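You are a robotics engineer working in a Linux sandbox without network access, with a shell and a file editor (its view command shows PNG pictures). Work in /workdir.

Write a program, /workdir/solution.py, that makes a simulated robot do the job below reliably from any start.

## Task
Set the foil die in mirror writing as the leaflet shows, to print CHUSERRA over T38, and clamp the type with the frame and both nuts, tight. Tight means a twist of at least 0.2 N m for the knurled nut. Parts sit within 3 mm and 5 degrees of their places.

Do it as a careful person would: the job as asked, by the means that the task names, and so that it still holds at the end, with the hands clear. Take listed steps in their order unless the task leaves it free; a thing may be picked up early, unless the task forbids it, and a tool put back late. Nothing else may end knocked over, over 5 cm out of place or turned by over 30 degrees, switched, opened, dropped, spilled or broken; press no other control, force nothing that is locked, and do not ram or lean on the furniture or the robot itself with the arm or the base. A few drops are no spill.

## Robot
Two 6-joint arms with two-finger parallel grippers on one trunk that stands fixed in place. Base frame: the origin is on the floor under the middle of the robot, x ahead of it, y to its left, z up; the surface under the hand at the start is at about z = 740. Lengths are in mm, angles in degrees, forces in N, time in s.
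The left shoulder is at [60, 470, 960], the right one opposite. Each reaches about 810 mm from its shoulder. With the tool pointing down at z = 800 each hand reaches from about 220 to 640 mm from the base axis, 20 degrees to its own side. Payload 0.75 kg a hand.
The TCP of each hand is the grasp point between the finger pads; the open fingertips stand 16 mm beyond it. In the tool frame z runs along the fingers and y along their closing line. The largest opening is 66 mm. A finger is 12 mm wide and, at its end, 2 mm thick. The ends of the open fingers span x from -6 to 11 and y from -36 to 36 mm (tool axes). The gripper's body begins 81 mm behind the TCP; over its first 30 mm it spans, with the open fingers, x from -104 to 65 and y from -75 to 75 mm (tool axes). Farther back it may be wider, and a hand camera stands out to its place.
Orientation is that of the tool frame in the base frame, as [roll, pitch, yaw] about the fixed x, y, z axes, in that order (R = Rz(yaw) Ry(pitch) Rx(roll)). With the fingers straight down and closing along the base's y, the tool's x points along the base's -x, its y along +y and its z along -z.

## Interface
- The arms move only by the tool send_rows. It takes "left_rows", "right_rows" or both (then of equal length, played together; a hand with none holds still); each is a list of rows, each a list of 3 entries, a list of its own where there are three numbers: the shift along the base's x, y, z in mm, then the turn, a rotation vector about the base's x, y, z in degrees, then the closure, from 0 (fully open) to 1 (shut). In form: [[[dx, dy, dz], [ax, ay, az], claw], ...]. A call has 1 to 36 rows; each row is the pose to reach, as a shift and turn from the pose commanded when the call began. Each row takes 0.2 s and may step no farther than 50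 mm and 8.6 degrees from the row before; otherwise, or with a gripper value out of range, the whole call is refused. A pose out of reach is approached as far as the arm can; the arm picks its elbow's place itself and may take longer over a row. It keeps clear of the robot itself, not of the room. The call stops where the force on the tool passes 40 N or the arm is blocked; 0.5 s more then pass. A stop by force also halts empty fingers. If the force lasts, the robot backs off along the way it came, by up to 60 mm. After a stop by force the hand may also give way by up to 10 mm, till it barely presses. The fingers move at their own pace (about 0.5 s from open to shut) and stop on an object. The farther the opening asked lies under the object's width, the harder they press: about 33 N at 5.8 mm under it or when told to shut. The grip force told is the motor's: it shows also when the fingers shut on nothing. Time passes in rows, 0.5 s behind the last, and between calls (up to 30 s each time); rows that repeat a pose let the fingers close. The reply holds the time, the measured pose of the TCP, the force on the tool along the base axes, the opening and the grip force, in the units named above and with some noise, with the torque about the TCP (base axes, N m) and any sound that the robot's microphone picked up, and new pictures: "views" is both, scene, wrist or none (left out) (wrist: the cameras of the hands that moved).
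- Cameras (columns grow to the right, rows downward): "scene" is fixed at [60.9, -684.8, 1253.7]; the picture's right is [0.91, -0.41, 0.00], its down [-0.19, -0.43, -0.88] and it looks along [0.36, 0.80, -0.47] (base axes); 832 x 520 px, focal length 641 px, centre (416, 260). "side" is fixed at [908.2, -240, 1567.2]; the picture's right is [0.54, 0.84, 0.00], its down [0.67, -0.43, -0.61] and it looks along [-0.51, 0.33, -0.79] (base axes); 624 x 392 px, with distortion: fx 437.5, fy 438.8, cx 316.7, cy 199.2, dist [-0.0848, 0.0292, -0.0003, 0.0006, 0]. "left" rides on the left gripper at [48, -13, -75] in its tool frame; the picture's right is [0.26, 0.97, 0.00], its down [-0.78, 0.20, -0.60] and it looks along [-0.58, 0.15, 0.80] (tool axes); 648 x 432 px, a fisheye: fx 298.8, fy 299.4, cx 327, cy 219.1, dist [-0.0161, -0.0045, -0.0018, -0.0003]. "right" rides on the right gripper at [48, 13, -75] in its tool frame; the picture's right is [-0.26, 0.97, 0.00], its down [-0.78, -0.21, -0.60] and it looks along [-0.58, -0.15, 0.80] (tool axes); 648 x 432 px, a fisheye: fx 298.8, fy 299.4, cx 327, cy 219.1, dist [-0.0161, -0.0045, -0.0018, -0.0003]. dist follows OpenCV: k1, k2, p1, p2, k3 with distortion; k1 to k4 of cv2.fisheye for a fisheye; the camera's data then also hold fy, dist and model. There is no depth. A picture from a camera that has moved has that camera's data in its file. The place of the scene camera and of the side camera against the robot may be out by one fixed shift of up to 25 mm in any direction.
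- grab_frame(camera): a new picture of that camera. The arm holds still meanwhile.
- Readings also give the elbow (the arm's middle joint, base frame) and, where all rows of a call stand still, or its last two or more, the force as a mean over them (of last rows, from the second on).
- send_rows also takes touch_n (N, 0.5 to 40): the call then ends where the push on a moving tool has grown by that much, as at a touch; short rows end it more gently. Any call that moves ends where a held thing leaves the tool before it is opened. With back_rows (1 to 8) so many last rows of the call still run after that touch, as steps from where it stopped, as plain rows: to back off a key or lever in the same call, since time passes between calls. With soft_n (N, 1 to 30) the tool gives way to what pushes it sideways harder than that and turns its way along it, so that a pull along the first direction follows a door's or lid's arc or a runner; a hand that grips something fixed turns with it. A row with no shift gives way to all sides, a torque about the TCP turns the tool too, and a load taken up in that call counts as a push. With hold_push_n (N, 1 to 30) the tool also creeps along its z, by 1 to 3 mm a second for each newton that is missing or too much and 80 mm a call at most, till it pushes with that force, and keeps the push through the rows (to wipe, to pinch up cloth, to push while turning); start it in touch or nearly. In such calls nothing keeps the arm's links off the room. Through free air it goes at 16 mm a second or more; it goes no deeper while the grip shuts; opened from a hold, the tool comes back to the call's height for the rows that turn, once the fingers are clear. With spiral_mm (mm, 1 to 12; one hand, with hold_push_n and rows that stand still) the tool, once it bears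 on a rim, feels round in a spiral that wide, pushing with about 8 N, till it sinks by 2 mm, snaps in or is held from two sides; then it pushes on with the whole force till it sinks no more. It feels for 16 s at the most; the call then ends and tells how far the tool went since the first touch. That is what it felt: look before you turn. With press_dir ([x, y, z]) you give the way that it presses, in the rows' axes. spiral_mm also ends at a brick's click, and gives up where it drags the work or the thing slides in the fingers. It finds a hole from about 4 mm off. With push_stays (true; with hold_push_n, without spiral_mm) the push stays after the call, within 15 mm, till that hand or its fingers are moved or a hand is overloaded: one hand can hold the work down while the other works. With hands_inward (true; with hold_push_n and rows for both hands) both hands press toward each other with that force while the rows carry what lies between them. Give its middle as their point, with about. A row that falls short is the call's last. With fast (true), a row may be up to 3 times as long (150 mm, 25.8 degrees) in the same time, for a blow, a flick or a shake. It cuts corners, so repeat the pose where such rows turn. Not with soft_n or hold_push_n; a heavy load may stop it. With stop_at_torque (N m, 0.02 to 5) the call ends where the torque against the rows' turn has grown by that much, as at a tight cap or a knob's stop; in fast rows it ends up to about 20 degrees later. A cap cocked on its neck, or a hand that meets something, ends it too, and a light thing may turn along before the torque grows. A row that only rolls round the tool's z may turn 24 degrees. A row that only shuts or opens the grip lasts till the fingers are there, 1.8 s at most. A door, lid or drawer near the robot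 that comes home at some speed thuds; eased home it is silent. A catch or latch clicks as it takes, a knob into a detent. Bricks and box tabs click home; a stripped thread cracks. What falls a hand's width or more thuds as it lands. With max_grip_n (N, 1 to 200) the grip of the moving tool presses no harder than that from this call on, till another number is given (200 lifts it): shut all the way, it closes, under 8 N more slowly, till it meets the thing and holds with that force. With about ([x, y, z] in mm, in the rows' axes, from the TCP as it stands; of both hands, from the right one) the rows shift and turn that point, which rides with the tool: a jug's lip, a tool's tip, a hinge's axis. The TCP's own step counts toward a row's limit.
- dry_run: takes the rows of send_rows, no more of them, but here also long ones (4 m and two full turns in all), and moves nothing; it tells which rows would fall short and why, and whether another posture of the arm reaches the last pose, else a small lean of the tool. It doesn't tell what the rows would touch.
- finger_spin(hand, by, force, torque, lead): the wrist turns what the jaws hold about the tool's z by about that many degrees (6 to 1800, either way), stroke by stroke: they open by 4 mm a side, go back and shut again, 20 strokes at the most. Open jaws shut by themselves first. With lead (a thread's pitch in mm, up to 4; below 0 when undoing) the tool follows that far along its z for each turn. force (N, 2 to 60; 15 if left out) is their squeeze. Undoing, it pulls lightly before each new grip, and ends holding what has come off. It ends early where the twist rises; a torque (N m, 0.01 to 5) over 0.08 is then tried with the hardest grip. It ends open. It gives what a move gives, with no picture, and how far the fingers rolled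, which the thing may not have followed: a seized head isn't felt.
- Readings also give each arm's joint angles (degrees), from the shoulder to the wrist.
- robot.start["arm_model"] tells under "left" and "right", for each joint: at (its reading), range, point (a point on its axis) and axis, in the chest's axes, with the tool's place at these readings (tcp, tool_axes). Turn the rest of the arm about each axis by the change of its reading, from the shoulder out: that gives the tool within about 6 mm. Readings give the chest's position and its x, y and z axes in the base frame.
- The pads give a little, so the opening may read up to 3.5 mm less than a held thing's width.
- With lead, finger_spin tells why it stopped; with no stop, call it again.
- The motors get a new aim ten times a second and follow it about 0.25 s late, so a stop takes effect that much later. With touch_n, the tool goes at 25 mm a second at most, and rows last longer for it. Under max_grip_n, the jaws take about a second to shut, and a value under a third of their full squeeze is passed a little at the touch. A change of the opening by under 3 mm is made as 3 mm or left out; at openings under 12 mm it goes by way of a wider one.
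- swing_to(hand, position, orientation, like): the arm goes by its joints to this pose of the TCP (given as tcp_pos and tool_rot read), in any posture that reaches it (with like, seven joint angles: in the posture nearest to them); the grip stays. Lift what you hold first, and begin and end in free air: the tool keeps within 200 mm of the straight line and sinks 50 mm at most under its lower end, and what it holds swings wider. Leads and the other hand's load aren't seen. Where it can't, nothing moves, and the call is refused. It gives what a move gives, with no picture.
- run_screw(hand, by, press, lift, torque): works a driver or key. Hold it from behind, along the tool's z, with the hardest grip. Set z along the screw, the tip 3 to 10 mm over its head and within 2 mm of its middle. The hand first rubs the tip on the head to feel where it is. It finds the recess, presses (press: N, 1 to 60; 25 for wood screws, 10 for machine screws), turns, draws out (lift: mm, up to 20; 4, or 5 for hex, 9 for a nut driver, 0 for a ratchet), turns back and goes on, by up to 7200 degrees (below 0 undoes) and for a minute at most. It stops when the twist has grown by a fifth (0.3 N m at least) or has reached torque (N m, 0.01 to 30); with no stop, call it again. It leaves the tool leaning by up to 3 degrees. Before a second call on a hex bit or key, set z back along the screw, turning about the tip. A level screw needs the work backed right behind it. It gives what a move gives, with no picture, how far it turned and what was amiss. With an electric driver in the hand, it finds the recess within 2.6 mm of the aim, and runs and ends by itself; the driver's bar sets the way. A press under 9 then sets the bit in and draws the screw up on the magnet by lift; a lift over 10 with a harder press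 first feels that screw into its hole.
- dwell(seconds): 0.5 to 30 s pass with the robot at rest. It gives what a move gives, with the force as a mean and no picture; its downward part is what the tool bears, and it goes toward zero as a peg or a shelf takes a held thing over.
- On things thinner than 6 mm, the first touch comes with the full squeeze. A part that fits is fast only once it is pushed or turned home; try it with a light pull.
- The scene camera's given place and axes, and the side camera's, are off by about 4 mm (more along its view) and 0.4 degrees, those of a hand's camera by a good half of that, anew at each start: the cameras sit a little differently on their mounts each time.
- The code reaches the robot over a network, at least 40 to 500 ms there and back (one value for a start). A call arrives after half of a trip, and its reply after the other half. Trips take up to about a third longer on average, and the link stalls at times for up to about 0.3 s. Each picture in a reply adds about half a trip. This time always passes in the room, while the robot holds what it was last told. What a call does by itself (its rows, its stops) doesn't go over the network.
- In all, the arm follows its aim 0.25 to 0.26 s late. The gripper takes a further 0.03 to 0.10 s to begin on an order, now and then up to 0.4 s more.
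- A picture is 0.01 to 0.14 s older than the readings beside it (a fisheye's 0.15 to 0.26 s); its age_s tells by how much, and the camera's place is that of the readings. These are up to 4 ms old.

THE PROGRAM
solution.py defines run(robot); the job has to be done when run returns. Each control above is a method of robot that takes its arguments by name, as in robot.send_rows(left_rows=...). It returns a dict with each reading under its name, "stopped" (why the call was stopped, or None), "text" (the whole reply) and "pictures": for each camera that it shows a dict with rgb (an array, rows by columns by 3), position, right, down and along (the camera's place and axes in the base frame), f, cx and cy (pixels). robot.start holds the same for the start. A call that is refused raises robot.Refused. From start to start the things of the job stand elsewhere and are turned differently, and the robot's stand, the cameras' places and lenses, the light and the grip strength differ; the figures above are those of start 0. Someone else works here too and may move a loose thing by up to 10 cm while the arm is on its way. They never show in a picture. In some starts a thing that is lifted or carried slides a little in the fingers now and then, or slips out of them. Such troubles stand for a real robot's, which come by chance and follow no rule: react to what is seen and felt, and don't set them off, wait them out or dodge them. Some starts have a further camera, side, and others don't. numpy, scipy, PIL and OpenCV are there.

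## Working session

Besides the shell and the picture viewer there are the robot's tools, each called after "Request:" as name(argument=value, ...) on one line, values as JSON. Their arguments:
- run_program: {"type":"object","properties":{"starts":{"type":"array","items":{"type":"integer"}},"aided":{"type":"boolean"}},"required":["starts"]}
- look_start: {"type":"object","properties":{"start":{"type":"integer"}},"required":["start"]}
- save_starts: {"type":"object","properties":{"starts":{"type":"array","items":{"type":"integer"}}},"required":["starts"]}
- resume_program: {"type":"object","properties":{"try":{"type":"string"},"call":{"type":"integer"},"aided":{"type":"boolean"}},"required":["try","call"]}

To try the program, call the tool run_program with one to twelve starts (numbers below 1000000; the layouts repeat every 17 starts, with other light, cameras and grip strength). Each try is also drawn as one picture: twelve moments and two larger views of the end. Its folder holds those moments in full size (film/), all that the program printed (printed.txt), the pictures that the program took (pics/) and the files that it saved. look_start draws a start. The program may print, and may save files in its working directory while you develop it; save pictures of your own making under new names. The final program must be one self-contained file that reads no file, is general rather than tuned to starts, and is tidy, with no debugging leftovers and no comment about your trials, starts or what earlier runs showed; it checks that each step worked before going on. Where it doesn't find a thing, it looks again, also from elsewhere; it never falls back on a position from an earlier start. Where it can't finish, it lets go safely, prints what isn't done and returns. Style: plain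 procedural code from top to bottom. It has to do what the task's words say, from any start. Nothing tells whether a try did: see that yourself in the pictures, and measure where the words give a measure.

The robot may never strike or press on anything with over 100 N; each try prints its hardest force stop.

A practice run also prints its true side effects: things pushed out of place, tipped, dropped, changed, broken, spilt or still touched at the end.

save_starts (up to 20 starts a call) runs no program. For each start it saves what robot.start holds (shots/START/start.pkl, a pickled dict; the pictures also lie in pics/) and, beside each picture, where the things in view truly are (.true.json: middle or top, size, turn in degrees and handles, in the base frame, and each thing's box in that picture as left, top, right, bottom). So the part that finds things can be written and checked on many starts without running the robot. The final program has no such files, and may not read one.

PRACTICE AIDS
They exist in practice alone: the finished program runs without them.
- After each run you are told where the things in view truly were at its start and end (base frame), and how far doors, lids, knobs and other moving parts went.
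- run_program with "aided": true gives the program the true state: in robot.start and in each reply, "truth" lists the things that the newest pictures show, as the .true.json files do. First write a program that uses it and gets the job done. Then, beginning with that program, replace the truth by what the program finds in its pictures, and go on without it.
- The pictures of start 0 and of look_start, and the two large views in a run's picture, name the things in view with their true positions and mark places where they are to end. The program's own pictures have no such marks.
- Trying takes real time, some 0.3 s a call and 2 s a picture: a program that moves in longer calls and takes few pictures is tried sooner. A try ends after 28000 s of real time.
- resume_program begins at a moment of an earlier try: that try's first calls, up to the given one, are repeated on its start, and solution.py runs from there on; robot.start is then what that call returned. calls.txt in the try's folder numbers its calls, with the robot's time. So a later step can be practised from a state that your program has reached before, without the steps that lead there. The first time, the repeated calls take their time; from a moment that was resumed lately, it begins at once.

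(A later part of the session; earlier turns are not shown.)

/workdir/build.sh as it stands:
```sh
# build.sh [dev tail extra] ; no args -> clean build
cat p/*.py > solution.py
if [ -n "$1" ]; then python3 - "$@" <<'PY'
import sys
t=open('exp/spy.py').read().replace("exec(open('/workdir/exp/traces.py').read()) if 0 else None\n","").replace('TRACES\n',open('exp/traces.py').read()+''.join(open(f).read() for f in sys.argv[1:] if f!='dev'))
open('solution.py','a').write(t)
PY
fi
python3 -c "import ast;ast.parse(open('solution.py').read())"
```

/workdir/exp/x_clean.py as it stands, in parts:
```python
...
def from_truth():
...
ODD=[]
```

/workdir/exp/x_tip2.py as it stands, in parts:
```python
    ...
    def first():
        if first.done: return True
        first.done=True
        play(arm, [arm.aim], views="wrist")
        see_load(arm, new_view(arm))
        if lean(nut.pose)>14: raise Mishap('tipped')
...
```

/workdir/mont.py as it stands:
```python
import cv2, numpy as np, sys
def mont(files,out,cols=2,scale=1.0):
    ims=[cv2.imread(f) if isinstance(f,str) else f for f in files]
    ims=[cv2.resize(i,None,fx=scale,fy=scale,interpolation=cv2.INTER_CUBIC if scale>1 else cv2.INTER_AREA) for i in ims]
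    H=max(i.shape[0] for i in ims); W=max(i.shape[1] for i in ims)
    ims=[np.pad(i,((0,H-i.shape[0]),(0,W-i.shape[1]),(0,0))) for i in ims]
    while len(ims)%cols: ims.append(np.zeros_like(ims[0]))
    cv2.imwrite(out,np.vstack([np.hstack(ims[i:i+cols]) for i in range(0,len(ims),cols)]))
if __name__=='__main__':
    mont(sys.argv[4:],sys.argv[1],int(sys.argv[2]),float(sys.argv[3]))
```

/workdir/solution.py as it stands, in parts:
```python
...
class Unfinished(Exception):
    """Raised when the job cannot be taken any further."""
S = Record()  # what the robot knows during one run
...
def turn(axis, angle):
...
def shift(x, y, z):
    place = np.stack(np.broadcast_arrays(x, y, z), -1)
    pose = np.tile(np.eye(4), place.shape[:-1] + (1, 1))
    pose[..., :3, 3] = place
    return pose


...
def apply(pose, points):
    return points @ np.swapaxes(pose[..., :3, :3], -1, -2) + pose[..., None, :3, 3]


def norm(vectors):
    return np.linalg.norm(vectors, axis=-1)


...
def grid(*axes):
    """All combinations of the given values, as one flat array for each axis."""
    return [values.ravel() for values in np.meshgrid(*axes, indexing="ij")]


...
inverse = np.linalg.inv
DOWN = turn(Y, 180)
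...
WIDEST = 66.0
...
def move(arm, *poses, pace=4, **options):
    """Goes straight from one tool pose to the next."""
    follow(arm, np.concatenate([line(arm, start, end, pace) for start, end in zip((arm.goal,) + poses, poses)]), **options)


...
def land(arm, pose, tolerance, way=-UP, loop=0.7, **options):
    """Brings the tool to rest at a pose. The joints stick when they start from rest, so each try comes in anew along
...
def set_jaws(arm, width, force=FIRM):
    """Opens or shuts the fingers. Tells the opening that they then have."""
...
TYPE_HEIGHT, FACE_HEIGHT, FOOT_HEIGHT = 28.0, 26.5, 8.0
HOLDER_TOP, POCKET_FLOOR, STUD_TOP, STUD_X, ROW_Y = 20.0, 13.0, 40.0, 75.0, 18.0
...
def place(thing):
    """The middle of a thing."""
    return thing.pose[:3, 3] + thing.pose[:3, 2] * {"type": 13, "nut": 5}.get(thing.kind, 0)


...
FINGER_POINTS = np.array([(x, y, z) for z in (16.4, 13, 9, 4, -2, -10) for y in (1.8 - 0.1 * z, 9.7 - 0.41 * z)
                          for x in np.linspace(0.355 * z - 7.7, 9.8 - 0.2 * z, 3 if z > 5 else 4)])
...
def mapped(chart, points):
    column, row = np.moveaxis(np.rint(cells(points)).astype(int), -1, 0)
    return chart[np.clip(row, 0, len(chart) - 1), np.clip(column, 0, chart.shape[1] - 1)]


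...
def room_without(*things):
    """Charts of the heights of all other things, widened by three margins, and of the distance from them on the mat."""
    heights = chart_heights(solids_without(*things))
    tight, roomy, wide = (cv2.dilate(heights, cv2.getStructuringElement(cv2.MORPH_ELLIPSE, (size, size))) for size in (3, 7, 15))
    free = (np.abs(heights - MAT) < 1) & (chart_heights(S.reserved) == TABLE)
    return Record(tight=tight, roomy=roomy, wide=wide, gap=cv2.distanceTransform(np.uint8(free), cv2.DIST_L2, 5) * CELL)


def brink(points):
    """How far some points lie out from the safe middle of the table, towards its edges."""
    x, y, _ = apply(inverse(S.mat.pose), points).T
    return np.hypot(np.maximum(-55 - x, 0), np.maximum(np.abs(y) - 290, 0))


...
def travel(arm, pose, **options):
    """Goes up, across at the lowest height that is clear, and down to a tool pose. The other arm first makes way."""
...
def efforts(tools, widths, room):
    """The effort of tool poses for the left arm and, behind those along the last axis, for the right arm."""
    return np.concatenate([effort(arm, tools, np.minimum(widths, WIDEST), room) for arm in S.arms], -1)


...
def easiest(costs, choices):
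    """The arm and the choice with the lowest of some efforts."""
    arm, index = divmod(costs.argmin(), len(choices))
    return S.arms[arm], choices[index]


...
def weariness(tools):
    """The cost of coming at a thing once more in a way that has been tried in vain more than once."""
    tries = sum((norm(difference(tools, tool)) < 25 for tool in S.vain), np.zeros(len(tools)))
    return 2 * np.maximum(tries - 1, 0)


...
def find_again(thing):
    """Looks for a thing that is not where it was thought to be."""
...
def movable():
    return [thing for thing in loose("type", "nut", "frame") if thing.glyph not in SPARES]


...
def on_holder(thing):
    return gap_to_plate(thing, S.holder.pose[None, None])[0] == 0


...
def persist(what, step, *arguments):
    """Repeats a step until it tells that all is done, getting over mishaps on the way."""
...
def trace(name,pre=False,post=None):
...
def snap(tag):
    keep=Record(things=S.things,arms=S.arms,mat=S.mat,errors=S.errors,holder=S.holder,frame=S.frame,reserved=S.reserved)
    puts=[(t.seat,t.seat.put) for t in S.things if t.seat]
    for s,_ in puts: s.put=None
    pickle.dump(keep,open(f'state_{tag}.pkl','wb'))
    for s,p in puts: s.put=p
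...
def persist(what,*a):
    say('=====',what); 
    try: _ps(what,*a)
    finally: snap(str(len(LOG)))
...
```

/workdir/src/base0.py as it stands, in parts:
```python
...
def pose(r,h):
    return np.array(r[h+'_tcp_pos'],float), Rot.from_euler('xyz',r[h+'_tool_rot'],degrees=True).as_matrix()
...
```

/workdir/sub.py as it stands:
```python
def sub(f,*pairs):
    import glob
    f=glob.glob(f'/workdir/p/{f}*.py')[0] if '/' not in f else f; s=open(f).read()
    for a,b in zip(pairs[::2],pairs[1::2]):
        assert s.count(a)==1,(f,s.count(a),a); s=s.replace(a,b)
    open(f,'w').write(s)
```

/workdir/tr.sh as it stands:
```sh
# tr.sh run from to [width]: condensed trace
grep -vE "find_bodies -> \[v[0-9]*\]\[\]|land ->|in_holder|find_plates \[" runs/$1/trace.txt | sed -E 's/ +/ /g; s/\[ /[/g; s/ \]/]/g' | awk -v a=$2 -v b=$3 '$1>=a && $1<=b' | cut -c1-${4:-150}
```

Request:
resume_program(try="036_start111", call=512, aided=true)

```text
start 111: the program ran to its end; ended at 2098 s after 81 calls; force stops 0; side effects: none; picture: runs/042_start111/film.png
truly, at the start (base frame, mm): type holder middle [487.0, 80.0, 768.0], turned -90.0 degrees; letter c type middle [462.0, -210.0, 762.0], turned 141.0 degrees; letter h type middle [417.0, 238.0, 762.0], turned -96.0 degrees; letter u type middle [381.0, -122.0, 762.0], turned 10.0 degrees; letter s type middle [572.0, 207.0, 762.0], turned -23.0 degrees; letter e type middle [416.0, 128.0, 762.0], turned 2.0 degrees; letter r type middle [515.0, -263.0, 747.0], turned -152.0 degrees; letter r type middle [581.0, 398.0, 762.0], turned 100.0 degrees; letter a type middle [583.0, -60.0, 762.0], turned -26.0 degrees; letter t type middle [420.0, 35.0, 762.0], turned 151.0 degrees; figure three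 type middle [421.0, 354.0, 762.0], turned 85.0 degrees; figure eight type middle [587.0, -261.0, 746.0], turned -33.0 degrees; clamp frame middle [601.0, 307.0, 752.0], turned -22.0 degrees; knurled nut middle [378.0, 122.0, 753.0], turned -160.0 degrees; knurled nut middle [472.0, -254.0, 745.0], turned 173.0 degrees; letter b type middle [407.0, 272.0, 762.0], turned -90.0 degrees
truly, at the end (base frame, mm): type holder middle [447.0, 97.0, 768.0], turned -122.0 degrees; letter c type middle [435.0, 44.0, 775.0], turned -122.0 degrees; letter h type middle [443.0, 56.0, 775.0], turned -122.0 degrees; letter u type middle [451.0, 69.0, 775.0], turned -122.0 degrees; letter s type middle [458.0, 81.0, 775.0], turned -122.0 degrees; letter e type middle [465.0, 92.0, 775.0], turned -122.0 degrees; letter r type middle [480.0, 116.0, 775.0], turned -122.0 degrees; letter r type middle [473.0, 104.0, 775.0], turned -122.0 degrees; letter a type middle [489.0, 131.0, 775.0], turned -122.0 degrees; letter t type middle [424.0, 95.0, 775.0], turned -122.0 degrees; figure three type middle [431.0, 106.0, 775.0], turned -122.0 degrees; figure eight type middle [438.0, 117.0, 775.0], turned -122.0 degrees; clamp frame middle [447.0, 96.0, 773.0], turned -122.0 degrees; knurled nut middle [378.0, 122.0, 753.0], turned -160.0 degrees; knurled nut middle [472.0, -254.0, 745.0], turned 173.0 degrees; letter o type middle [472.0, 319.0, 762.0], turned -90.0 degrees
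```

```bash
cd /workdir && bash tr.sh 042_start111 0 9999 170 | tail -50
```

```text
 54 1994 ===== setting type U
 54 1994 ===== setting type S
 54 1994 ===== setting type E
 54 1994 ===== setting type R
 54 1994 ===== setting type R
 54 1994 ===== setting type A
 54 1994 ===== setting type T
 54 1994 ===== setting type 3
 54 1994 ===== setting type 8
 54 1994 ===== cover
 59 2018 see_holder v37 <holder [447.7 97.4 768.4] yaw -121.5 lean 0 |holder d[0.7 0.4 0.4] yaw -122 tilt 0> s0.99
 59 2018 see_holder v40 <holder [447.5 97.1 768.4] yaw -121.7 lean 0 |holder d[0.5 0.1 0.4] yaw -122 tilt 0> s0.87
 59 2018 check_type -> C True -0.1 [-0.2 -0.2]/[-2 -2] [-0. 0.]/[-4 -8] 
 59 2018 see_holder v38 <holder [447.2 97.8 768.4] yaw -121.5 lean 0 |holder d[0.2 0.8 0.4] yaw -122 tilt 0> s0.98
 59 2018 check_type -> H True 0.1 [-0. -0.2]/[-1 -2] [0.2 0.]/[-7 -2] 
 59 2018 check_type -> U True 0.4 [0.5 0.]/[-6 -2] [0.2 -0.3]/[0 -2] 
 59 2018 see_holder v39 <holder [448.1 97.4 768.] yaw -121.4 lean 0 |holder d[1.1 0.4 -0.] yaw -122 tilt 0> s0.98
 59 2018 check_type -> S True 0.1 [0.2 0.]/[-5 -2] [0.2 0.]/[-2 -1] [-0. -0.1]/[1 -2] 
 59 2018 check_type -> E True 0.5 [0.5 0.]/[-4 -2] [0.5 0.]/[-2 -1] [0.5 0.]/[1 -8] 
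 59 2018 check_type -> R True 1.3 [1.2 0.]/[0 -1] [1.3 0.]/[3 -8] 
 59 2018 check_type -> R True 0.9 [0.7 0.3]/[-3 -2] [1. 0.2]/[-1 -1] [1. 0.5]/[2 -8] 
 59 2018 check_type -> A True -0.2 [-0.2 -0.2]/[1 -1] [-0.2 -0.3]/[4 -8] 
 59 2018 check_type -> T True 0.2 [0.2 -0.]/[-1 -5] [0.2 -0.1]/[-5 0] 
 59 2018 check_type -> 3 True 0.8 [0.8 0.5]/[-4 0] [0.8 0.2]/[0 -5] 
 59 2018 check_type -> 8 True 0.2 [0.2 -0.2]/[-3 0] [0.2 -0.2]/[1 -5] 
 59 2018 advance <frame [524.9 272.5 752.1] yaw -88.8 lean 2 |frame d[0.9 0.5 0.1] yaw -89 tilt 0> seat the frame
 59 2018 plan_move -> plan(left w60.0 j66.0 th0 tw0 SEAT) 
 61 2029 still_there -> True v41 <frame [524.2 272.5 752.1] yaw -88.6 lean 2 |frame d[0.2 0.5 0.1] yaw -89 tilt 0> 
 66 2043 pick -> True width 59.5 (16s)
 66 2043 seat_frame left seat the frame 0
 67 2047 see_load -> v42 <frame [476.9 69.9 816.5] yaw -121.8 lean 1 |frame d[0.9 0.9 1.5] yaw -122 tilt 2> hold [2.4 -0.3 19.5] 
 67 2047 see_holder v42 <holder [447.1 97.3 768.3] yaw -121.7 lean 0 |holder d[0.1 0.3 0.3] yaw -122 tilt 0> s0.98
 75 2072 see_holder v43 <holder [447.4 97.2 768.6] yaw -121.6 lean 0 |holder d[0.4 0.2 0.6] yaw -122 tilt 0> s0.98
 75 2072 height_on_studs -> frame 21.2 likely 21.0 s1.00 v43 <frame [447.9 97. 773.8] yaw -121.6 lean 0 |frame d[0.9 1. 0.8] yaw -122 tilt 0> 
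 80 2089 see_holder v44 <holder [448. 97. 768.5] yaw -121.6 lean 0 |holder d[1. -0. 0.5] yaw -122 tilt 0> s0.98
 80 2089 see_holder v47 <holder [447.4 96.4 768.5] yaw -121.7 lean 0 |holder d[0.4 -0.6 0.5] yaw -122 tilt 0> s0.81
 80 2089 check_type -> C True -0.4 [-0.5 -0.5]/[-2 -2] [-0.3 -0.1]/[-4 -8] 
 80 2089 see_holder v45 <holder [447.3 97.5 768.5] yaw -121.7 lean 0 |holder d[0.3 0.5 0.5] yaw -122 tilt 0> s0.96
 80 2089 check_type -> H True 0.1 [0. -0.5]/[-1 -2] [0.2 -0.2]/[-7 -2] 
 80 2089 check_type -> U True 0.4 [0.5 -0.2]/[-6 -2] [0.2 -0.5]/[0 -2] 
 80 2089 check_type -> S True 0.0 [0. -0.2]/[-5 -2] [0. -0.5]/[-1 -8] 
 80 2089 see_holder v46 <holder [448.1 96.9 768.4] yaw -121.6 lean 0 |holder d[1.1 -0.1 0.4] yaw -122 tilt 0> s0.95
 80 2089 check_type -> E True 0.2 [0.2 -0.2]/[-4 -2] [0.2 -0.3]/[-2 -1] [0.2 -0.2]/[0 -8] 
 80 2089 check_type -> R True 1.0 [1. -0.5]/[0 -1] [1. -0.2]/[3 -8] 
 80 2089 check_type -> R True 0.5 [0.5 -0.2]/[-3 -2] [0.5 -0.2]/[-1 -1] [0.5 -0.]/[2 -8] 
 80 2089 check_type -> A True -0.5 [-0.5 -0.8]/[1 -1] [-0.5 -0.5]/[4 -7] 
 80 2089 check_type -> T True -0.0 [-0. -0.5]/[-1 -5] [-0. -0.3]/[-5 0] 
 80 2089 check_type -> 3 True 0.5 [0.5 -0.5]/[0 -5] [0.5 0.]/[-4 0] 
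 80 2089 check_type -> 8 True 0.1 [0.2 -0.5]/[-3 1] [0. -1.]/[1 -5] 
 80 2089 DONE
```

Request:
resume_program(try="036_start111", call=874, aided=true)

```text
start 111: the program ran to its end; ended at 6147 s after 749 calls; force stops 0; side effects: none; picture: runs/043_start111/film.png
truly, at the start (base frame, mm): type holder middle [487.0, 80.0, 768.0], turned -90.0 degrees; letter c type middle [462.0, -210.0, 762.0], turned 141.0 degrees; letter h type middle [417.0, 238.0, 762.0], turned -96.0 degrees; letter u type middle [381.0, -122.0, 762.0], turned 10.0 degrees; letter s type middle [572.0, 207.0, 762.0], turned -23.0 degrees; letter e type middle [416.0, 128.0, 762.0], turned 2.0 degrees; letter r type middle [515.0, -263.0, 747.0], turned -152.0 degrees; letter r type middle [581.0, 398.0, 762.0], turned 100.0 degrees; letter a type middle [583.0, -60.0, 762.0], turned -26.0 degrees; letter t type middle [420.0, 35.0, 762.0], turned 151.0 degrees; figure three type middle [421.0, 354.0, 762.0], turned 85.0 degrees; figure eight type middle [587.0, -261.0, 746.0], turned -33.0 degrees; clamp frame middle [601.0, 307.0, 752.0], turned -22.0 degrees; knurled nut middle [378.0, 122.0, 753.0], turned -160.0 degrees; knurled nut middle [472.0, -254.0, 745.0], turned 173.0 degrees; letter b type middle [407.0, 272.0, 762.0], turned -90.0 degrees
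truly, at the end (base frame, mm): type holder middle [446.0, 97.0, 768.0], turned -121.0 degrees; letter c type middle [435.0, 44.0, 775.0], turned -121.0 degrees; letter h type middle [443.0, 57.0, 775.0], turned -121.0 degrees; letter u type middle [451.0, 71.0, 775.0], turned -121.0 degrees; letter s type middle [458.0, 83.0, 775.0], turned -121.0 degrees; letter e type middle [464.0, 94.0, 775.0], turned -121.0 degrees; letter r type middle [472.0, 105.0, 775.0], turned -121.0 degrees; letter r type middle [479.0, 118.0, 775.0], turned -121.0 degrees; letter a type middle [487.0, 131.0, 775.0], turned -121.0 degrees; letter t type middle [424.0, 95.0, 775.0], turned -121.0 degrees; figure three type middle [430.0, 106.0, 775.0], turned -121.0 degrees; figure eight type middle [437.0, 117.0, 775.0], turned -121.0 degrees; clamp frame middle [446.0, 98.0, 773.0], turned -121.0 degrees; knurled nut middle [378.0, 122.0, 753.0], turned -160.0 degrees; knurled nut middle [472.0, -254.0, 745.0], turned 173.0 degrees; letter b type middle [407.0, 272.0, 762.0], turned -90.0 degrees
```

```bash
cd /workdir && bash tr.sh 043_start111 0 9999 150 | grep -E "=====|advance|plan_move|raises|rake|STOPPED|find_plate|check_type.*False|CROOKED|adjust|plan_clearing" | cut -c1-140 | head -120
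```

```text
 38 3342 find_plate -> True <frame [504.2 75.5 763.8] yaw -121.7 lean 24 |frame d[1.2 0.5 -0.2] yaw -122 tilt 24> (12s)
 42 3374 ===== setting type C
 42 3374 advance <frame [504.2 75.5 763.8] yaw -121.7 lean 24 |frame d[1.2 0.5 -0.2] yaw -122 tilt 24> None
 42 3374 plan_move -> None 
 42 3374 plan_clearing <frame [504.2 75.5 763.8] yaw -121.7 lean 24 |frame d[1.2 0.5 -0.2] yaw -122 tilt 24> None
 42 3374 plan_move -> None 
 42 3374 plan_move -> None 
 42 3374 plan_move -> None 
 42 3374 plan_move -> plan(right w18.4 j30.4 th40 tw22 put) 
 42 3374 plan_move -> plan(right w16 j26.0 th50 tw0 put) (2s)
 59 3440 advance <frame [504.2 75.5 763.8] yaw -121.7 lean 24 |frame d[1.2 0.5 -0.2] yaw -122 tilt 24> None
 59 3440 plan_move -> plan(right w18.4 j30.4 th40 tw22 put) 
 67 3462 STOPPED stopped in row 6 (right hand): the held thing left the tool; the commanded pose is now the measured one
 67 3464 pick raises Mishap('stopped in row 6 (right hand): the held thing left the tool; the commanded pose is now the measured one')
 67 3464 advance raises Mishap('stopped in row 6 (right hand): the held thing left the tool; the commanded pose is now the measured one')
 76 3495 find_plate -> True <frame [508.5 82.2 763.4] yaw -121.7 lean 23 |frame d[1.5 0.2 -0.6] yaw -122 tilt 24> (13s)
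 79 3522 find_plate -> True <holder [447.5 97.2 768.] yaw -121.8 lean 0 |holder d[0.5 0.2 -0.] yaw -122 tilt 0> 
 79 3522 advance <frame [508.5 82.2 763.4] yaw -121.7 lean 23 |frame d[1.5 0.2 -0.6] yaw -122 tilt 24> None
 79 3522 plan_move -> plan(right w18.4 j30.4 th40 tw22 put) 
 92 3571 find_plate -> True <frame [518.8 78.1 763.5] yaw -129.7 lean 15 |frame d[0.8 0.1 0.5] yaw -130 tilt 15> (13s)
 92 3571 advance <frame [518.8 78.1 763.5] yaw -129.7 lean 15 |frame d[0.8 0.1 0.5] yaw -130 tilt 15> None
 92 3571 plan_move -> None 
 92 3571 plan_clearing <frame [518.8 78.1 763.5] yaw -129.7 lean 15 |frame d[0.8 0.1 0.5] yaw -130 tilt 15> None
 92 3571 plan_move -> None 
 92 3571 plan_move -> None 
 92 3571 plan_move -> None 
 92 3571 plan_move -> None 
 92 3571 rake_frame
 105 3631 find_plate -> True <frame [535.1 66.1 752.] yaw -120.6 lean 0 |frame d[1.1 1.1 0.] yaw -121 tilt 0> (8s)
 105 3631 ===== setting type H
 105 3631 ===== setting type U
 105 3631 advance <E [465.6 92.3 775.] yaw -121.8 lean 0 |E d[1.6 -0.7 -0.] yaw -121 tilt 0> None
 105 3631 plan_move -> plan(left w16.0 j26.0 th0 tw0 put) 
 118 3680 advance <R [481.5 118.3 775.] yaw -121.8 lean 0 |R d[1.5 -0.7 -0.] yaw -121 tilt 0> None
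 118 3680 plan_move -> plan(left w16.0 j26.0 th20 tw0 put) 
 135 3737 advance <R [473.5 106.3 775.] yaw -122.8 lean 0> None
 135 3737 plan_move -> plan(left w16.0 j26.0 th0 tw0 put) 
 199 4043 advance <A [489.4 131.4 775.] yaw -121.8 lean 0> None
 199 4043 plan_move -> plan(left w15.4 j25.4 th0 tw0 put) 
 266 4356 advance <type [531.8 -111.2 760.5] yaw 100.1 lean 180 |S d[-6.2 0.8 -1.5] yaw 179 tilt 0> None
 266 4356 plan_move -> plan(right w24 j34.0 th130 tw0 put) (2s)
 279 4413 advance <type [533.7 -110.4 760.5] yaw 98.7 lean 180 |S d[-6.3 1.6 -1.5] yaw -171 tilt 0> None
 279 4413 plan_move -> plan(right w24 j34.0 th130 tw0 put) (3s)
 295 4479 advance <type [558.9 247.8 758.5] yaw 98.4 lean 103 |R d[-5.1 -1.2 -3.5] yaw 0 tilt 0> None
 295 4479 plan_move -> plan(left w14 j24.0 th100 tw0 put) (2s)
 308 4530 advance <type [557.9 249.5 758.4] yaw 69.4 lean 103 |R d[-6.1 0.5 -3.6] yaw 2 tilt 0> None
 308 4530 plan_move -> plan(left w14 j24.0 th100 tw0 put) (2s)
 321 4581 advance <type [561.4 249.5 760.4] yaw 77.0 lean 180 |R d[-3.6 2.5 -1.6] yaw -10 tilt 0> None
 321 4581 plan_move -> plan(left w24 j34.0 th130 tw0 put) (2s)
 338 4654 advance <type [553.6 242.8 758.5] yaw 111.8 lean 103 |R d[-6.4 -3.2 -3.5] yaw -13 tilt 0> None
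 338 4654 plan_move -> plan(left w14 j24.0 th100 tw0 put) (2s)
 351 4700 advance <type [551.8 243.8 755.] yaw -17.9 lean 90 |R d[-9.2 -2.2 -7.] yaw -13 tilt 0> None
 351 4700 plan_move -> plan(left w16 j26.0 th50 tw0 put) (3s)
 372 4785 advance <type [554.9 244.4 754.9] yaw 67.3 lean 90 |A d[7.9 2.4 -7.1] yaw 9 tilt 0> None
 372 4785 plan_move -> plan(left w16 j26.0 th90 tw0 put) (2s)
 389 4856 advance <type [534.4 -109.2 755.] yaw -158.7 lean 90 |U d[6.4 0.8 -7.] yaw -176 tilt 0> None
 389 4856 plan_move -> plan(right w16 j26.0 th60 tw0 put) (2s)
 404 4920 advance <type [535.9 -109.8 754.9] yaw -145.2 lean 90 |U d[6.9 0.2 -7.1] yaw 179 tilt 0> None
 404 4920 plan_move -> plan(right w24 j34.0 th100 tw0 put) (2s)
 416 4960 advance <type [500.7 -170.9 755.] yaw -61.1 lean 90 |U d[4.7 -4.9 -7.] yaw 120 tilt 0> None
 416 4960 plan_move -> plan(right w16 j26.0 th50 tw0 put) 
 421 4984 advance <U [497.8 -165.5 761.9] yaw 120.0 lean 0 |U d[1.8 0.5 -0.1] yaw 120 tilt 0> seat type U
 421 4984 plan_move -> plan(right w16.0 j26.0 th30 tw0 SEAT) 
 444 5066 ===== setting type S
 451 5100 advance <type [559.2 191.8 754.6] yaw -131.3 lean 90 |E d[1.2 0.8 -0.4] yaw 152 tilt 90> None
 451 5100 plan_move -> plan(left w16 j26.0 th100 tw0 put) (2s)
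 464 5144 advance <type [542.3 356.1 755.] yaw -112.3 lean 90 |E d[0.3 1.1 -0.] yaw -111 tilt 90> None
 464 5144 plan_move -> plan(left w16 j26.0 th50 tw0 put) 
 500 5288 advance <S [544.8 -110.4 762.] yaw 180.0 lean 0 |S d[1.8 0.6 -0.] yaw 179 tilt 0> seat type S
 500 5288 plan_move -> plan(right w16.0 j26.0 th20 tw0 put) 
 511 5324 advance <S [422.1 -37.4 762.] yaw -60.4 lean 0 |S d[1.1 0.6 -0.] yaw -60 tilt 0> seat type S
 511 5324 plan_move -> plan(left w16.0 j26.0 th20 tw0 SEAT) 
 534 5409 ===== setting type E
 534 5409 advance <E [541. 202.9 762.] yaw -30.7 lean 0 |R d[14. -2.1 0.] yaw -29 tilt 0> seat type E
 534 5409 plan_move -> plan(left w16.0 j26.0 th0 tw0 SEAT) 
 538 5431 advance <E [539.2 370.6 762.] yaw -90.7 lean 0 |E d[0.2 1.6 0.] yaw -91 tilt 0> seat type E
 538 5431 plan_move -> plan(left w16.0 j26.0 th0 tw0 SEAT) 
 558 5499 ===== setting type R
 558 5499 advance <R [527.4 206.1 762.] yaw -28.7 lean 0 |R d[0.4 1.1 0.] yaw -29 tilt 0> seat type R
 558 5499 plan_move -> plan(left w16.0 j26.0 th0 tw0 SEAT) 
 565 5517 STOPPED stopped in row 5 (left hand): the held thing left the tool; the commanded pose is now the measured one
 565 5519 seat_type raises Mishap('stopped in row 5 (left hand): the held thing left the tool; the commanded pose is now the measured one')
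 565 5519 advance raises Mishap('stopped in row 5 (left hand): the held thing left the tool; the commanded pose is now the measured one')
 577 5557 find_plate -> True <holder [447. 97.3 768.] yaw -121.3 lean 0 |holder d[1. 0.3 -0.] yaw -121 tilt 0> 
 577 5557 advance <R [566.5 247.8 762.] yaw 0.9 lean 0 |R d[1.5 0.8 -0.] yaw 0 tilt 0> seat type R
 577 5557 plan_move -> plan(left w16.0 j26.0 th10 tw0 SEAT) 
 598 5627 ===== setting type R
 598 5627 advance <type [515.2 233.5 755.1] yaw -125.9 lean 90 |R d[1.2 1.5 0.1] yaw 75 tilt 90> None
 598 5627 plan_move -> plan(left w16 j28.0 th50 tw11 put) (3s)
 614 5682 advance <R [540.6 224.8 762.] yaw 89.7 lean 0 |R d[0.6 1.8 -0.] yaw 90 tilt 0> seat type R
 614 5682 plan_move -> plan(left w16.0 j26.0 th0 tw0 SEAT) 
 634 5751 ===== setting type A
 634 5751 advance <A [540.5 292.5 762.] yaw -88.9 lean 0 |A d[0.5 0.5 -0.] yaw -89 tilt 0> seat type A
 634 5751 plan_move -> plan(left w16.0 j26.0 th0 tw0 SEAT) 
 653 5814 ===== setting type T
 653 5814 ===== setting type 3
 653 5814 advance <3 [492. 223. 762.] yaw -30.0 lean 0 |3 d[0. -1. 0.] yaw -27 tilt 0> seat type 3
 653 5814 plan_move -> plan(left w16 j26.0 th0 tw0 SEAT) 
 659 5830 STOPPED stopped in row 10 (left hand): the held thing left the tool; the commanded pose is now the measured one
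 659 5833 pick raises Mishap('stopped in row 10 (left hand): the held thing left the tool; the commanded pose is now the measured one')
 659 5833 advance raises Mishap('stopped in row 10 (left hand): the held thing left the tool; the commanded pose is now the measured one')
 671 5870 find_plate -> True <holder [447.4 97.8 768.] yaw -121.2 lean 0 |holder d[1.4 0.8 0.] yaw -121 tilt 0> 
 671 5870 advance <3 [490. 226. 762.] yaw -31.0 lean 0 |3 d[1. 1. -0.] yaw -32 tilt 0> seat type 3
 671 5870 plan_move -> plan(left w16 j26.0 th0 tw0 SEAT) 
 691 5942 ===== setting type 8
 691 5942 advance <8 [444. 223. 762.] yaw -60.0 lean 0 |8 d[0. 0. 0.] yaw -60 tilt 0> seat type 8
 691 5942 plan_move -> plan(left w16 j26.0 th0 tw0 SEAT) 
 708 5996 ===== cover
 714 6024 advance <frame [535.1 66.1 752.] yaw -120.6 lean 0 |frame d[1.1 1.1 0.] yaw -121 tilt 0> seat the frame
 714 6024 plan_move -> plan(left w18.4 j30.4 th30 tw22 put) 
 728 6073 advance <frame [565.4 268.7 752.] yaw -90.4 lean 0 |frame d[1.4 0.7 0.] yaw -90 tilt 0> seat the frame
 728 6073 plan_move -> plan(left w60.0 j66.0 th0 tw0 SEAT) 
```

```bash
cd /workdir && uptime && ls -l --time-style=full-iso runs/043_start111 | sort -k7 | sed -n '1,4p;100,101p' ; ls -lt --time-style=full-iso runs/043_start111 | head -4; ls runs/043_start111/*.png | wc -l; df -h /workdir | tail -1; du -sh runs; bash tr.sh 043_start111 105 270 170 | grep -v "plan_move\|see_holder" | head -70
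```

```text
 23:19:20 up 1 day,  9:39,  0 users,  load average: 0.05, 0.07, 0.08
total 142348
-rw-r--r-- 1 agent agent   37512 1970-01-01 00:00:00.000000000 +0000 calls.txt
-rw-r--r-- 1 agent agent 1671013 1970-01-01 00:00:00.000000000 +0000 film.png
-rw-r--r-- 1 agent agent  116968 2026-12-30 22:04:21.873617778 +0000 solution.py
-rw-r--r-- 1 agent agent  441428 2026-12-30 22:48:09.277143063 +0000 v93.png
-rw-r--r-- 1 agent agent  432649 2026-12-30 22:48:13.673143248 +0000 v94.png
total 142348
drwxr-xr-x 2 agent agent    4096 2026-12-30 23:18:23.505219584 +0000 film
-rw-r--r-- 1 agent agent 4297032 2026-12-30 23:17:06.073216318 +0000 log.pkl
-rw-r--r-- 1 agent agent  264926 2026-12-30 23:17:00.143424903 +0000 state_748.pkl
331
/dev/vda        252G   19G   63G  24% /
18G	runs
 105 3631 locate <frame [548.1 67.8 764.] yaw -129.8 lean 15 |frame d[14.1 2.8 12.] yaw -121 tilt 0> [v53 v54 v55]
 105 3631 find_plate -> True <frame [535.1 66.1 752.] yaw -120.6 lean 0 |frame d[1.1 1.1 0.] yaw -121 tilt 0> (8s)
 105 3631 ===== setting type H
 105 3631 ===== setting type U
 105 3631 advance <E [465.6 92.3 775.] yaw -121.8 lean 0 |E d[1.6 -0.7 -0.] yaw -121 tilt 0> None
 107 3645 still_there -> True v56 <E [465.7 93.5 775.] yaw -121.4 lean 0 |E d[1.7 0.5 0.] yaw -121 tilt 0> 
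 112 3661 pick -> True width 15.8 (19s)
 112 3661 put_down left plan(left w16.0 j26.0 th0 tw0 put)
 113 3667 see_load -> v57 <E [547.7 196.8 807.4] yaw -29.9 lean 1 |E d[0.7 0.8 1.4] yaw -30 tilt 1> hold [0.1 -0.1 31.2] 
 118 3680 still_there -> True v58 <E [541. 202.9 762.] yaw -30.7 lean 0 |E d[1. 0.9 0.] yaw -30 tilt 0> 
 118 3680 advance <R [481.5 118.3 775.] yaw -121.8 lean 0 |R d[1.5 -0.7 -0.] yaw -121 tilt 0> None
 120 3687 still_there -> True v59 <R [480.2 119.2 775.] yaw -120.3 lean 0 |R d[0.2 0.2 0.] yaw -121 tilt 0> 
 129 3718 pick -> True width 15.8 (25s)
 129 3718 put_down left plan(left w16.0 j26.0 th20 tw0 put)
 130 3725 see_load -> v60 <R [556.2 249.2 805.3] yaw 0.4 lean 2 |R d[1.2 1.2 0.3] yaw 0 tilt 1> hold [7.3 -0.1 31.2] 
 135 3737 still_there -> True v61 <R [565.7 250.3 762.] yaw 0.2 lean 0 |R d[1.7 1.3 0.] yaw 0 tilt 0> 
 135 3737 advance <R [473.5 106.3 775.] yaw -122.8 lean 0> None
 137 3746 still_there -> False v62 <R [473.5 106.3 775.] yaw -122.8 lean 0> 
 137 3746 find_again <R [473.5 106.3 775.] yaw -122.8 lean 0>
 137 3746 examine [473.5 106.3 774.]
 141 3764 find_bodies -> [v63 v64 v65][] 
 141 3764 search [473.5 106.3 758.]
 144 3776 find_bodies -> [v66 v67][] 
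 146 3787 find_bodies -> [v68 v69][] 
 148 3795 find_bodies -> [v70 v71][] 
 150 3802 find_bodies -> [v72 v73][] 
 152 3810 find_bodies -> [v74 v75][] 
 155 3827 find_bodies -> [v76 v77][] 
 158 3844 find_bodies -> [v78 v79][] 
 161 3860 find_bodies -> [v80 v81][] 
 164 3874 find_bodies -> [v82 v83][] 
 166 3888 find_bodies -> [v84 v85][] 
 169 3900 find_bodies -> [v86 v87][] 
 171 3908 find_bodies -> [v88 v89][] 
 173 3920 find_bodies -> [v90 v91][] 
 173 3920 examine [545. 240.8 755.]
 176 3936 find_bodies -> [v92 v93 v94][] 
 179 3950 find_bodies -> [v95 v96][] 
 181 3958 find_bodies -> [v97 v98][] 
 184 3974 find_bodies -> [v99 v100][] 
 187 3986 find_bodies -> [v101 v102][] 
 189 3995 find_bodies -> [v103 v104][] 
 191 4006 find_bodies -> [v105 v106][] 
 194 4018 find_bodies -> [v107 v108][] 
 196 4028 find_bodies -> [v109 v110][] 
 199 4043 find_bodies -> [v111 v112][] 
 199 4043 pick -> False width 27.6 (222s)
 199 4043 advance <A [489.4 131.4 775.] yaw -121.8 lean 0> None
 202 4054 still_there -> False v113 <A [489.4 131.4 775.] yaw -121.8 lean 0> 
 202 4054 find_again <A [489.4 131.4 775.] yaw -121.8 lean 0>
 202 4054 examine [489.4 131.4 774.]
 205 4068 find_bodies -> [v114 v115 v116][] 
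 205 4068 search [489.4 131.4 758.]
 208 4081 find_bodies -> [v117 v118][] 
 210 4091 find_bodies -> [v119 v120][] 
 212 4099 find_bodies -> [v121 v122][] 
 214 4106 find_bodies -> [v123 v124][] 
 216 4122 find_bodies -> [v125 v126][] 
 218 4130 find_bodies -> [v127 v128][] 
 221 4146 find_bodies -> [v129 v130][] 
 224 4162 find_bodies -> [v131 v132][] 
 227 4174 find_bodies -> [v133 v134][] 
 230 4187 find_bodies -> [v135 v136][] 
 232 4201 find_bodies -> [v137 v138][] 
 235 4213 find_bodies -> [v139 v140][] 
 237 4224 find_bodies -> [v141 v142][<type [550.8 252.1 762.] yaw 88.5 lean 0 |A d[2.8 3.1 0.] yaw -1 tilt 0>] 
 237 4224 examine [550.8 252.1 761.]
 241 4244 find_bodies -> [v143 v144 v145][<type [558.9 247.8 758.5] yaw 98.4 lean 103 |R d[-5.1 -1.2 -3.5] yaw 0 tilt 0>] 
 244 4258 find_bodies -> [v146 v147][] 
 247 4269 find_bodies -> [v148 v149][] 
```

```bash
cd /workdir && cat lab.py && tail -12 runs/036_start119/calls.txt && ls runs/036_start119/pics | tail -12 && cat runs/036_start119/printed.txt && cat sub.py
```

```text
import cv2, numpy as np, sys, glob
from mont import mont
# lab.py run out cols scale crop(x0,y0,x1,y1|-) n1 n2 ...  (picture numbers; a-b = range)
run,out,cols,scale,crop=sys.argv[1:6]
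ns=[]
for a in sys.argv[6:]:
    ns+=list(range(int(a.split('-')[0]),int(a.split('-')[1])+1)) if '-' in a else [int(a)]
ims=[]
for n in ns:
    for f in sorted(glob.glob(f'runs/{run}/pics/{n:03d}_*.png')):
        i=cv2.imread(f)
        if crop!='-':
            x0,y0,x1,y1=map(int,crop.split(',')); i=i[y0:y1,x0:x1].copy()
        i=cv2.resize(i,None,fx=float(scale),fy=float(scale),interpolation=cv2.INTER_CUBIC if float(scale)>1 else cv2.INTER_AREA)
        cv2.putText(i,f.split('/')[-1][:5],(3,14),0,0.5,(0,255,255),1); ims.append(i)
mont(ims,out,int(cols),1.0)
506 1750.7 s send_rows
507 1752.3 s send_rows
508 1756.3 s send_rows
509 1757.5 s swing_to
510 1763.3 s send_rows
511 1764.3 s send_rows
512 1767.8 s send_rows
513 1773.6 s send_rows
514 1780.6 s send_rows
515 1783.9 s send_rows
516 1789.4 s send_rows
517 1806.6 s send_rows
573_right.json
573_right.png
574_right.json
574_right.png
575_right.json
575_right.png
576_right.json
576_right.png
577_right.json
577_right.png
578_right.json
578_right.png
Not done: putting on the second nut and all that follows (a part cannot be gripped).
def sub(f,*pairs):
    import glob
    f=glob.glob(f'/workdir/p/{f}*.py')[0] if '/' not in f else f; s=open(f).read()
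    for a,b in zip(pairs[::2],pairs[1::2]):
        assert s.count(a)==1,(f,s.count(a),a); s=s.replace(a,b)
    open(f,'w').write(s)
```

```bash
cd /workdir && python3 lab.py 036_start119 v/a.png 3 1.2 150,60,520,340 573-578
```

```text
(no output)
```

View /workdir/v/a.png

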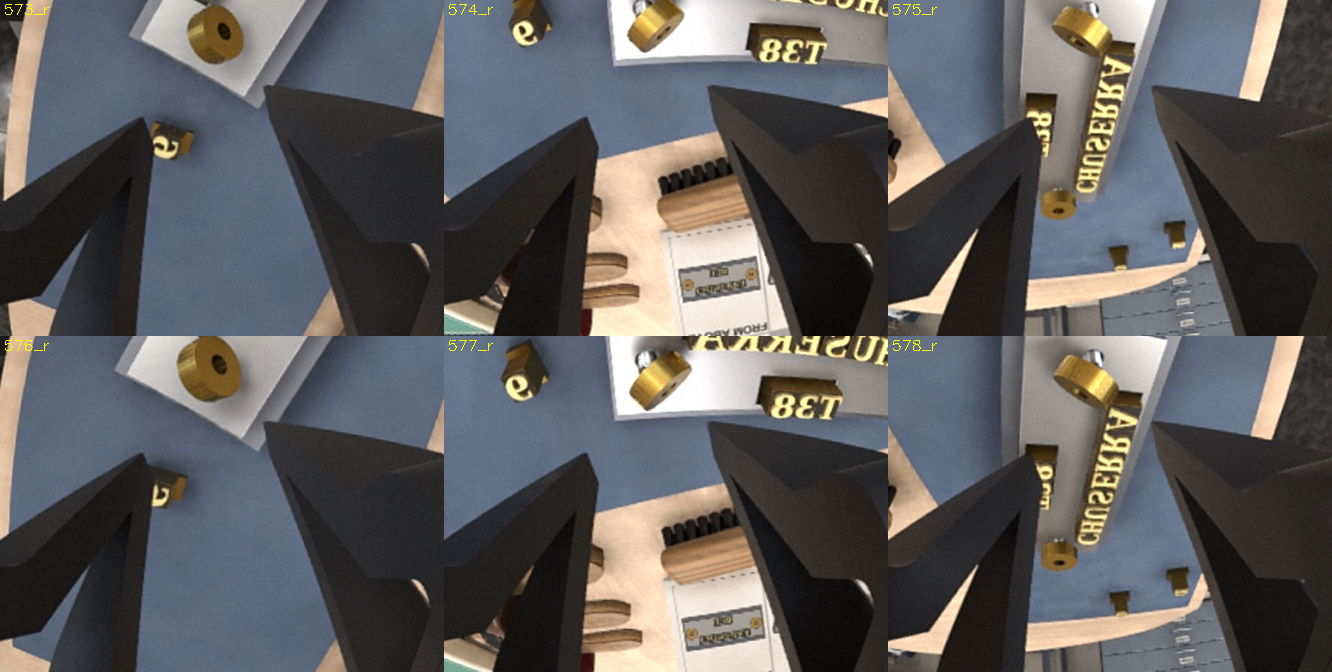

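```bash
cd /workdir && cp -r p p_old12 && python3 - <<'EOF'
from sub import sub
sub('55','''    """The type or nut, standing, lying or leaning on the mat's edge, that suits the brass at a spot best."""''',
'''    """The type or nut, standing, lying or leaning on the mat's edge or on a stud, that suits the brass at a spot best."""''',
'''("nut", leaning[None], 1)]
''','''("nut", leaning[None], 1)]
    if norm((apply(S.holder.pose, STUDS) - spot)[:, :2]).min() < 25:
        postures += [("nut", yaws @ turn(X, 50), 1)]
''')
sub('80','''STUDS = np.array([(STUD_X, 0, 31), (-STUD_X, 0, 31)])
''','')
sub('45','''FRAME_SEAT = POCKET_FLOOR + FOOT_HEIGHT
''','''FRAME_SEAT = POCKET_FLOOR + FOOT_HEIGHT
STUDS = np.array([(STUD_X, 0, 31), (-STUD_X, 0, 31)])  # where the fingers take them
''')
sub('80','''def hook_spot():''','''def nudge(thing):
    """Pushes a type or nut that cannot be gripped towards free room with the shut fingers, so that it comes to lie otherwise."""
    way, yaw, tilt = grid(np.arange(0, 360, 20), np.arange(0, 360, 30), [-30, 0, 30])
    way, room = turn(Z, way)[:, :3, 0], room_without(thing)
    tools = np.stack([shift(*(place(thing) + way * far).T) @ turn(Z, yaw) @ FINGERS_DOWN(tilt) for far in (-23, -8, 6)], 1)
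    blocked = sum(mapped(room.roomy, place(thing) + way * far) > place(thing)[2] for far in (10, 17, 24, 31))
    cost = efforts(tools[:, 0], 0, room_without()) + efforts(tools[:, 1], 0, room) + efforts(tools[:, 2], 0, room)
    cost += np.tile(2 * blocked + brink(place(thing) + way * 30) / 10 + weariness(tools[:, 0]), 2)
    if np.isinf(cost.min()):
        raise Unfinished("a part cannot be gripped")
    arm, (start, _, end) = easiest(cost, tools)
    S.vain.append(start)
    set_jaws(arm, 0)
    travel(arm, shift(0, 0, 45) @ start)
    land(arm, shift(0, 0, 22) @ start, 1.2)
    move(arm, start, end, shift(0, 0, 45) @ end, pace=3)
    set_jaws(arm, WIDEST)
    thing.pose, S.lined_up = end @ inverse(start) @ thing.pose, False
    find_again(thing)


def hook_spot():'''.replace('FINGERS_DOWN(tilt)','fingertips(tilt)').replace('''def nudge(thing):''','''def fingertips(tilt):
    """Tool poses that point down at the origin with some tilts."""
    return DOWN @ turn(Y, tilt) @ shift(0, 0, -FINGER_POINTS[:, 2].max())


def nudge(thing):''').replace('''    thing.pose, S.lined_up = end @ inverse(start) @ thing.pose, False
''','''    thing.pose = shift(*(end - start)[:3, 3] / 2) @ thing.pose
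'''),
'''    hooks = turn(Z, yaw) @ DOWN @ turn(Y, tilt) @ shift(0, 0, -FINGER_POINTS[:, 2].max())
''','''    hooks = turn(Z, yaw) @ fingertips(tilt)
''')
sub('90','''        raise Unfinished("a part cannot be gripped")
''','''        nudge(thing)
''',
'''    """Tells whether nothing lies loose on the holder. If anything does, it moves one thing to the mat, the frame first."""
    strays = [thing for thing in movable() if on_holder(thing)]
''','''    """Tells whether nothing lies loose on the holder. If anything does, it moves one thing to the mat.

    The frame goes first; types are taken from the free end of their row.
    """
    strays = sorted(filter(on_holder, movable()), key=lambda thing: place(thing) @ S.holder.pose[:3, 0])
''')
EOF
cat > exp/x_go.py <<'EOF'
trace('nudge',True)
def do_job():
    types,frame,nuts=from_truth()
    for b in ODD:
        if b in S.things: find_again(b)
    snap('a')
    for seat in nuts: persist("putting on " + seat.name, fill, seat)
EOF
bash build.sh dev exp/x_clean.py exp/x_go.py; grep -n "def nudge" -B6 -A22 solution.py | tail -34
```

```text
83-    return np.linalg.norm(vectors, axis=-1)
84-
85-
86-def unit(vectors):
--
1755-
1756-def fingertips(tilt):
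1757-    """Tool poses that point down at the origin with some tilts."""
1758-    return DOWN @ turn(Y, tilt) @ shift(0, 0, -FINGER_POINTS[:, 2].max())
1759-
1760-
1761:def nudge(thing):
1762-    """Pushes a type or nut that cannot be gripped towards free room with the shut fingers, so that it comes to lie otherwise."""
1763-    way, yaw, tilt = grid(np.arange(0, 360, 20), np.arange(0, 360, 30), [-30, 0, 30])
1764-    way, room = turn(Z, way)[:, :3, 0], room_without(thing)
1765-    tools = np.stack([shift(*(place(thing) + way * far).T) @ turn(Z, yaw) @ fingertips(tilt) for far in (-23, -8, 6)], 1)
1766-    blocked = sum(mapped(room.roomy, place(thing) + way * far) > place(thing)[2] for far in (10, 17, 24, 31))
1767-    cost = efforts(tools[:, 0], 0, room_without()) + efforts(tools[:, 1], 0, room) + efforts(tools[:, 2], 0, room)
1768-    cost += np.tile(2 * blocked + brink(place(thing) + way * 30) / 10 + weariness(tools[:, 0]), 2)
1769-    if np.isinf(cost.min()):
1770-        raise Unfinished("a part cannot be gripped")
1771-    arm, (start, _, end) = easiest(cost, tools)
1772-    S.vain.append(start)
1773-    set_jaws(arm, 0)
1774-    travel(arm, shift(0, 0, 45) @ start)
1775-    land(arm, shift(0, 0, 22) @ start, 1.2)
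1776-    move(arm, start, end, shift(0, 0, 45) @ end, pace=3)
1777-    set_jaws(arm, WIDEST)
1778-    thing.pose = shift(*(end - start)[:3, 3] / 2) @ thing.pose
1779-    find_again(thing)
1780-
1781-
1782-def hook_spot():
1783-    """Where the fingertips go to draw the frame: into its higher window or, if it leans on the holder, deep into the lower one."""
```

Request:
resume_program(try="036_start119", call=517, aided=true)

```text
start 119: the program ran to its end; ended at 2049 s after 72 calls; force stops 1, the hardest at 40 N; side effects: none; picture: runs/044_start119/film.png
truly, at the start (base frame, mm): type holder middle [499.0, 26.0, 768.0], turned 73.0 degrees; letter c type middle [402.0, -249.0, 762.0], turned 116.0 degrees; letter h type middle [331.0, 78.0, 762.0], turned -13.0 degrees; letter u type middle [441.0, 178.0, 762.0], turned -141.0 degrees; letter s type middle [329.0, 163.0, 762.0], turned -17.0 degrees; letter e type middle [367.0, 143.0, 762.0], turned 6.0 degrees; letter r type middle [334.0, 36.0, 762.0], turned 66.0 degrees; letter r type middle [360.0, 322.0, 762.0], turned 28.0 degrees; letter a type middle [495.0, -284.0, 762.0], turned 114.0 degrees; letter t type middle [359.0, -199.0, 762.0], turned 12.0 degrees; figure three type middle [364.0, 95.0, 762.0], turned -19.0 degrees; figure eight type middle [375.0, -118.0, 762.0], turned 135.0 degrees; clamp frame middle [555.0, 270.0, 752.0], turned -177.0 degrees; knurled nut middle [356.0, -53.0, 753.0], turned 12.0 degrees; knurled nut middle [332.0, -286.0, 753.0], turned 110.0 degrees; letter b type middle [357.0, 222.0, 762.0], turned -90.0 degrees
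truly, at the end (base frame, mm): type holder middle [448.0, 17.0, 768.0], turned 76.0 degrees; letter c type middle [444.0, 71.0, 775.0], turned 76.0 degrees; letter h type middle [440.0, 57.0, 775.0], turned 76.0 degrees; letter u type middle [436.0, 42.0, 775.0], turned 76.0 degrees; letter s type middle [432.0, 27.0, 775.0], turned 76.0 degrees; letter e type middle [429.0, 14.0, 775.0], turned 76.0 degrees; letter r type middle [425.0, 0.0, 775.0], turned 76.0 degrees; letter r type middle [422.0, -14.0, 775.0], turned 76.0 degrees; letter a type middle [418.0, -28.0, 775.0], turned 76.0 degrees; letter t type middle [469.0, 25.0, 775.0], turned 76.0 degrees; figure three type middle [466.0, 13.0, 775.0], turned 76.0 degrees; figure eight type middle [463.0, 0.0, 775.0], turned 76.0 degrees; clamp frame middle [447.0, 17.0, 773.0], turned 76.0 degrees; knurled nut middle [467.0, 90.0, 789.0], turned 53.0 degrees; knurled nut middle [429.0, -56.0, 789.0], turned -83.0 degrees; letter o type middle [422.0, 269.0, 762.0], turned -90.0 degrees
```

```bash
cd /workdir && bash tr.sh 044_start119 33 9999 190 | grep -v "see_holder" | cut -c1-200 | head -60
```

```text
 35 1911 things [<holder [448. 17. 768.] yaw 76.0 lean 0 |holder d[0. 0. 0.] yaw 76 tilt 0> <C [444. 71. 775.] yaw 76.0 lean 0 |C d[0. 0. 0.] yaw 76 tilt 0> <H [440. 57. 775.] yaw 76.0 lean 
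 35 1911 find_again <nut [433. -52. 790.] yaw 159.0 lean 0 |nut d[0. 0. 0.] yaw 159 tilt 53>
 35 1911 examine [433. -52. 790.]
 38 1929 find_bodies -> [v28 v29 v30][<nut [432.6 -50.9 790.3] yaw 128.2 lean 52 |nut d[-0.4 1.1 0.3] yaw 159 tilt 53>] 
 38 1929 ===== putting on the first nut
 38 1929 advance <nut [432.6 -50.9 790.3] yaw 128.2 lean 52 |nut d[-0.4 1.1 0.3] yaw 159 tilt 53> None
 38 1929 plan_move -> plan(right w24.6 j34.6 th50 tw0 put) (12s)
 40 1947 still_there -> True v31 <nut [432.9 -51.3 790.9] yaw 127.9 lean 52 |nut d[-0.1 0.7 0.9] yaw 159 tilt 53> 
 44 1959 pick -> True width 25.5 (21s)
 44 1959 put_down right plan(right w24.6 j34.6 th50 tw0 put)
 45 1964 see_load -> v32 <nut [491.3 -126.5 800.5] yaw 179.9 lean 22 |nut d[0.3 -0.5 0.5] yaw -137 tilt 22> hold [5.1 0. 15.7] 
 50 1976 still_there -> True v33 <nut [491.4 -111.6 753.1] yaw 180.0 lean 0 |nut d[-0.6 0.4 0.1] yaw -135 tilt 0> 
 50 1976 ===== putting on the second nut
 50 1976 advance <nut [491.4 -111.6 753.1] yaw 180.0 lean 0 |nut d[-0.6 0.4 0.1] yaw -135 tilt 0> seat the second nut
 50 1976 plan_move -> plan(right w24.6 j34.6 th10 tw0 SEAT) 
 52 1983 still_there -> True v34 <nut [491.2 -111.3 753.1] yaw 180.0 lean 0 |nut d[-0.8 0.7 0.1] yaw -135 tilt 0> 
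 57 1998 pick -> True width 23.8 (16s)
 57 1998 seat_nut right seat the second nut 0
 58 2002 see_load -> v35 <nut [429.1 -56.2 832.2] yaw -134.0 lean 1 |nut d[0.1 0.8 0.2] yaw -82 tilt 0> hold [4.5 0. 17.9] 
 65 2022 see_load -> v36 <nut [429.2 -56.2 790.3] yaw -134.4 lean 1 |nut d[0.2 -0.2 1.3] yaw -83 tilt 0> hold [4.7 0.1 17.3] 
 68 2028 height_on_studs -> nut 36.8 likely 36.0 s0.86 v37 <nut [429.5 -55.3 789.1] yaw 75.4 lean 0 |nut d[0.5 0.7 0.1] yaw -83 tilt 0> 
 69 2034 height_on_studs -> nut 38.8 likely 36.0 s1.00 v38 <nut [429.3 -55. 791.] yaw 75.6 lean 0 |nut d[0.3 1. 2.] yaw -83 tilt 0> 
 70 2038 height_on_studs -> nut 36.6 likely 36.0 s0.96 v39 <nut [429.5 -55.4 788.8] yaw 75.7 lean 0 |nut d[0.5 0.6 -0.2] yaw -83 tilt 0> 
 71 2044 height_on_studs -> nut 36.6 likely 36.0 s0.96 v40 <nut [429.5 -55.1 789.2] yaw 75.6 lean 0 |nut d[0.5 0.9 0.2] yaw -83 tilt 0> 
 71 2044 DONE
```

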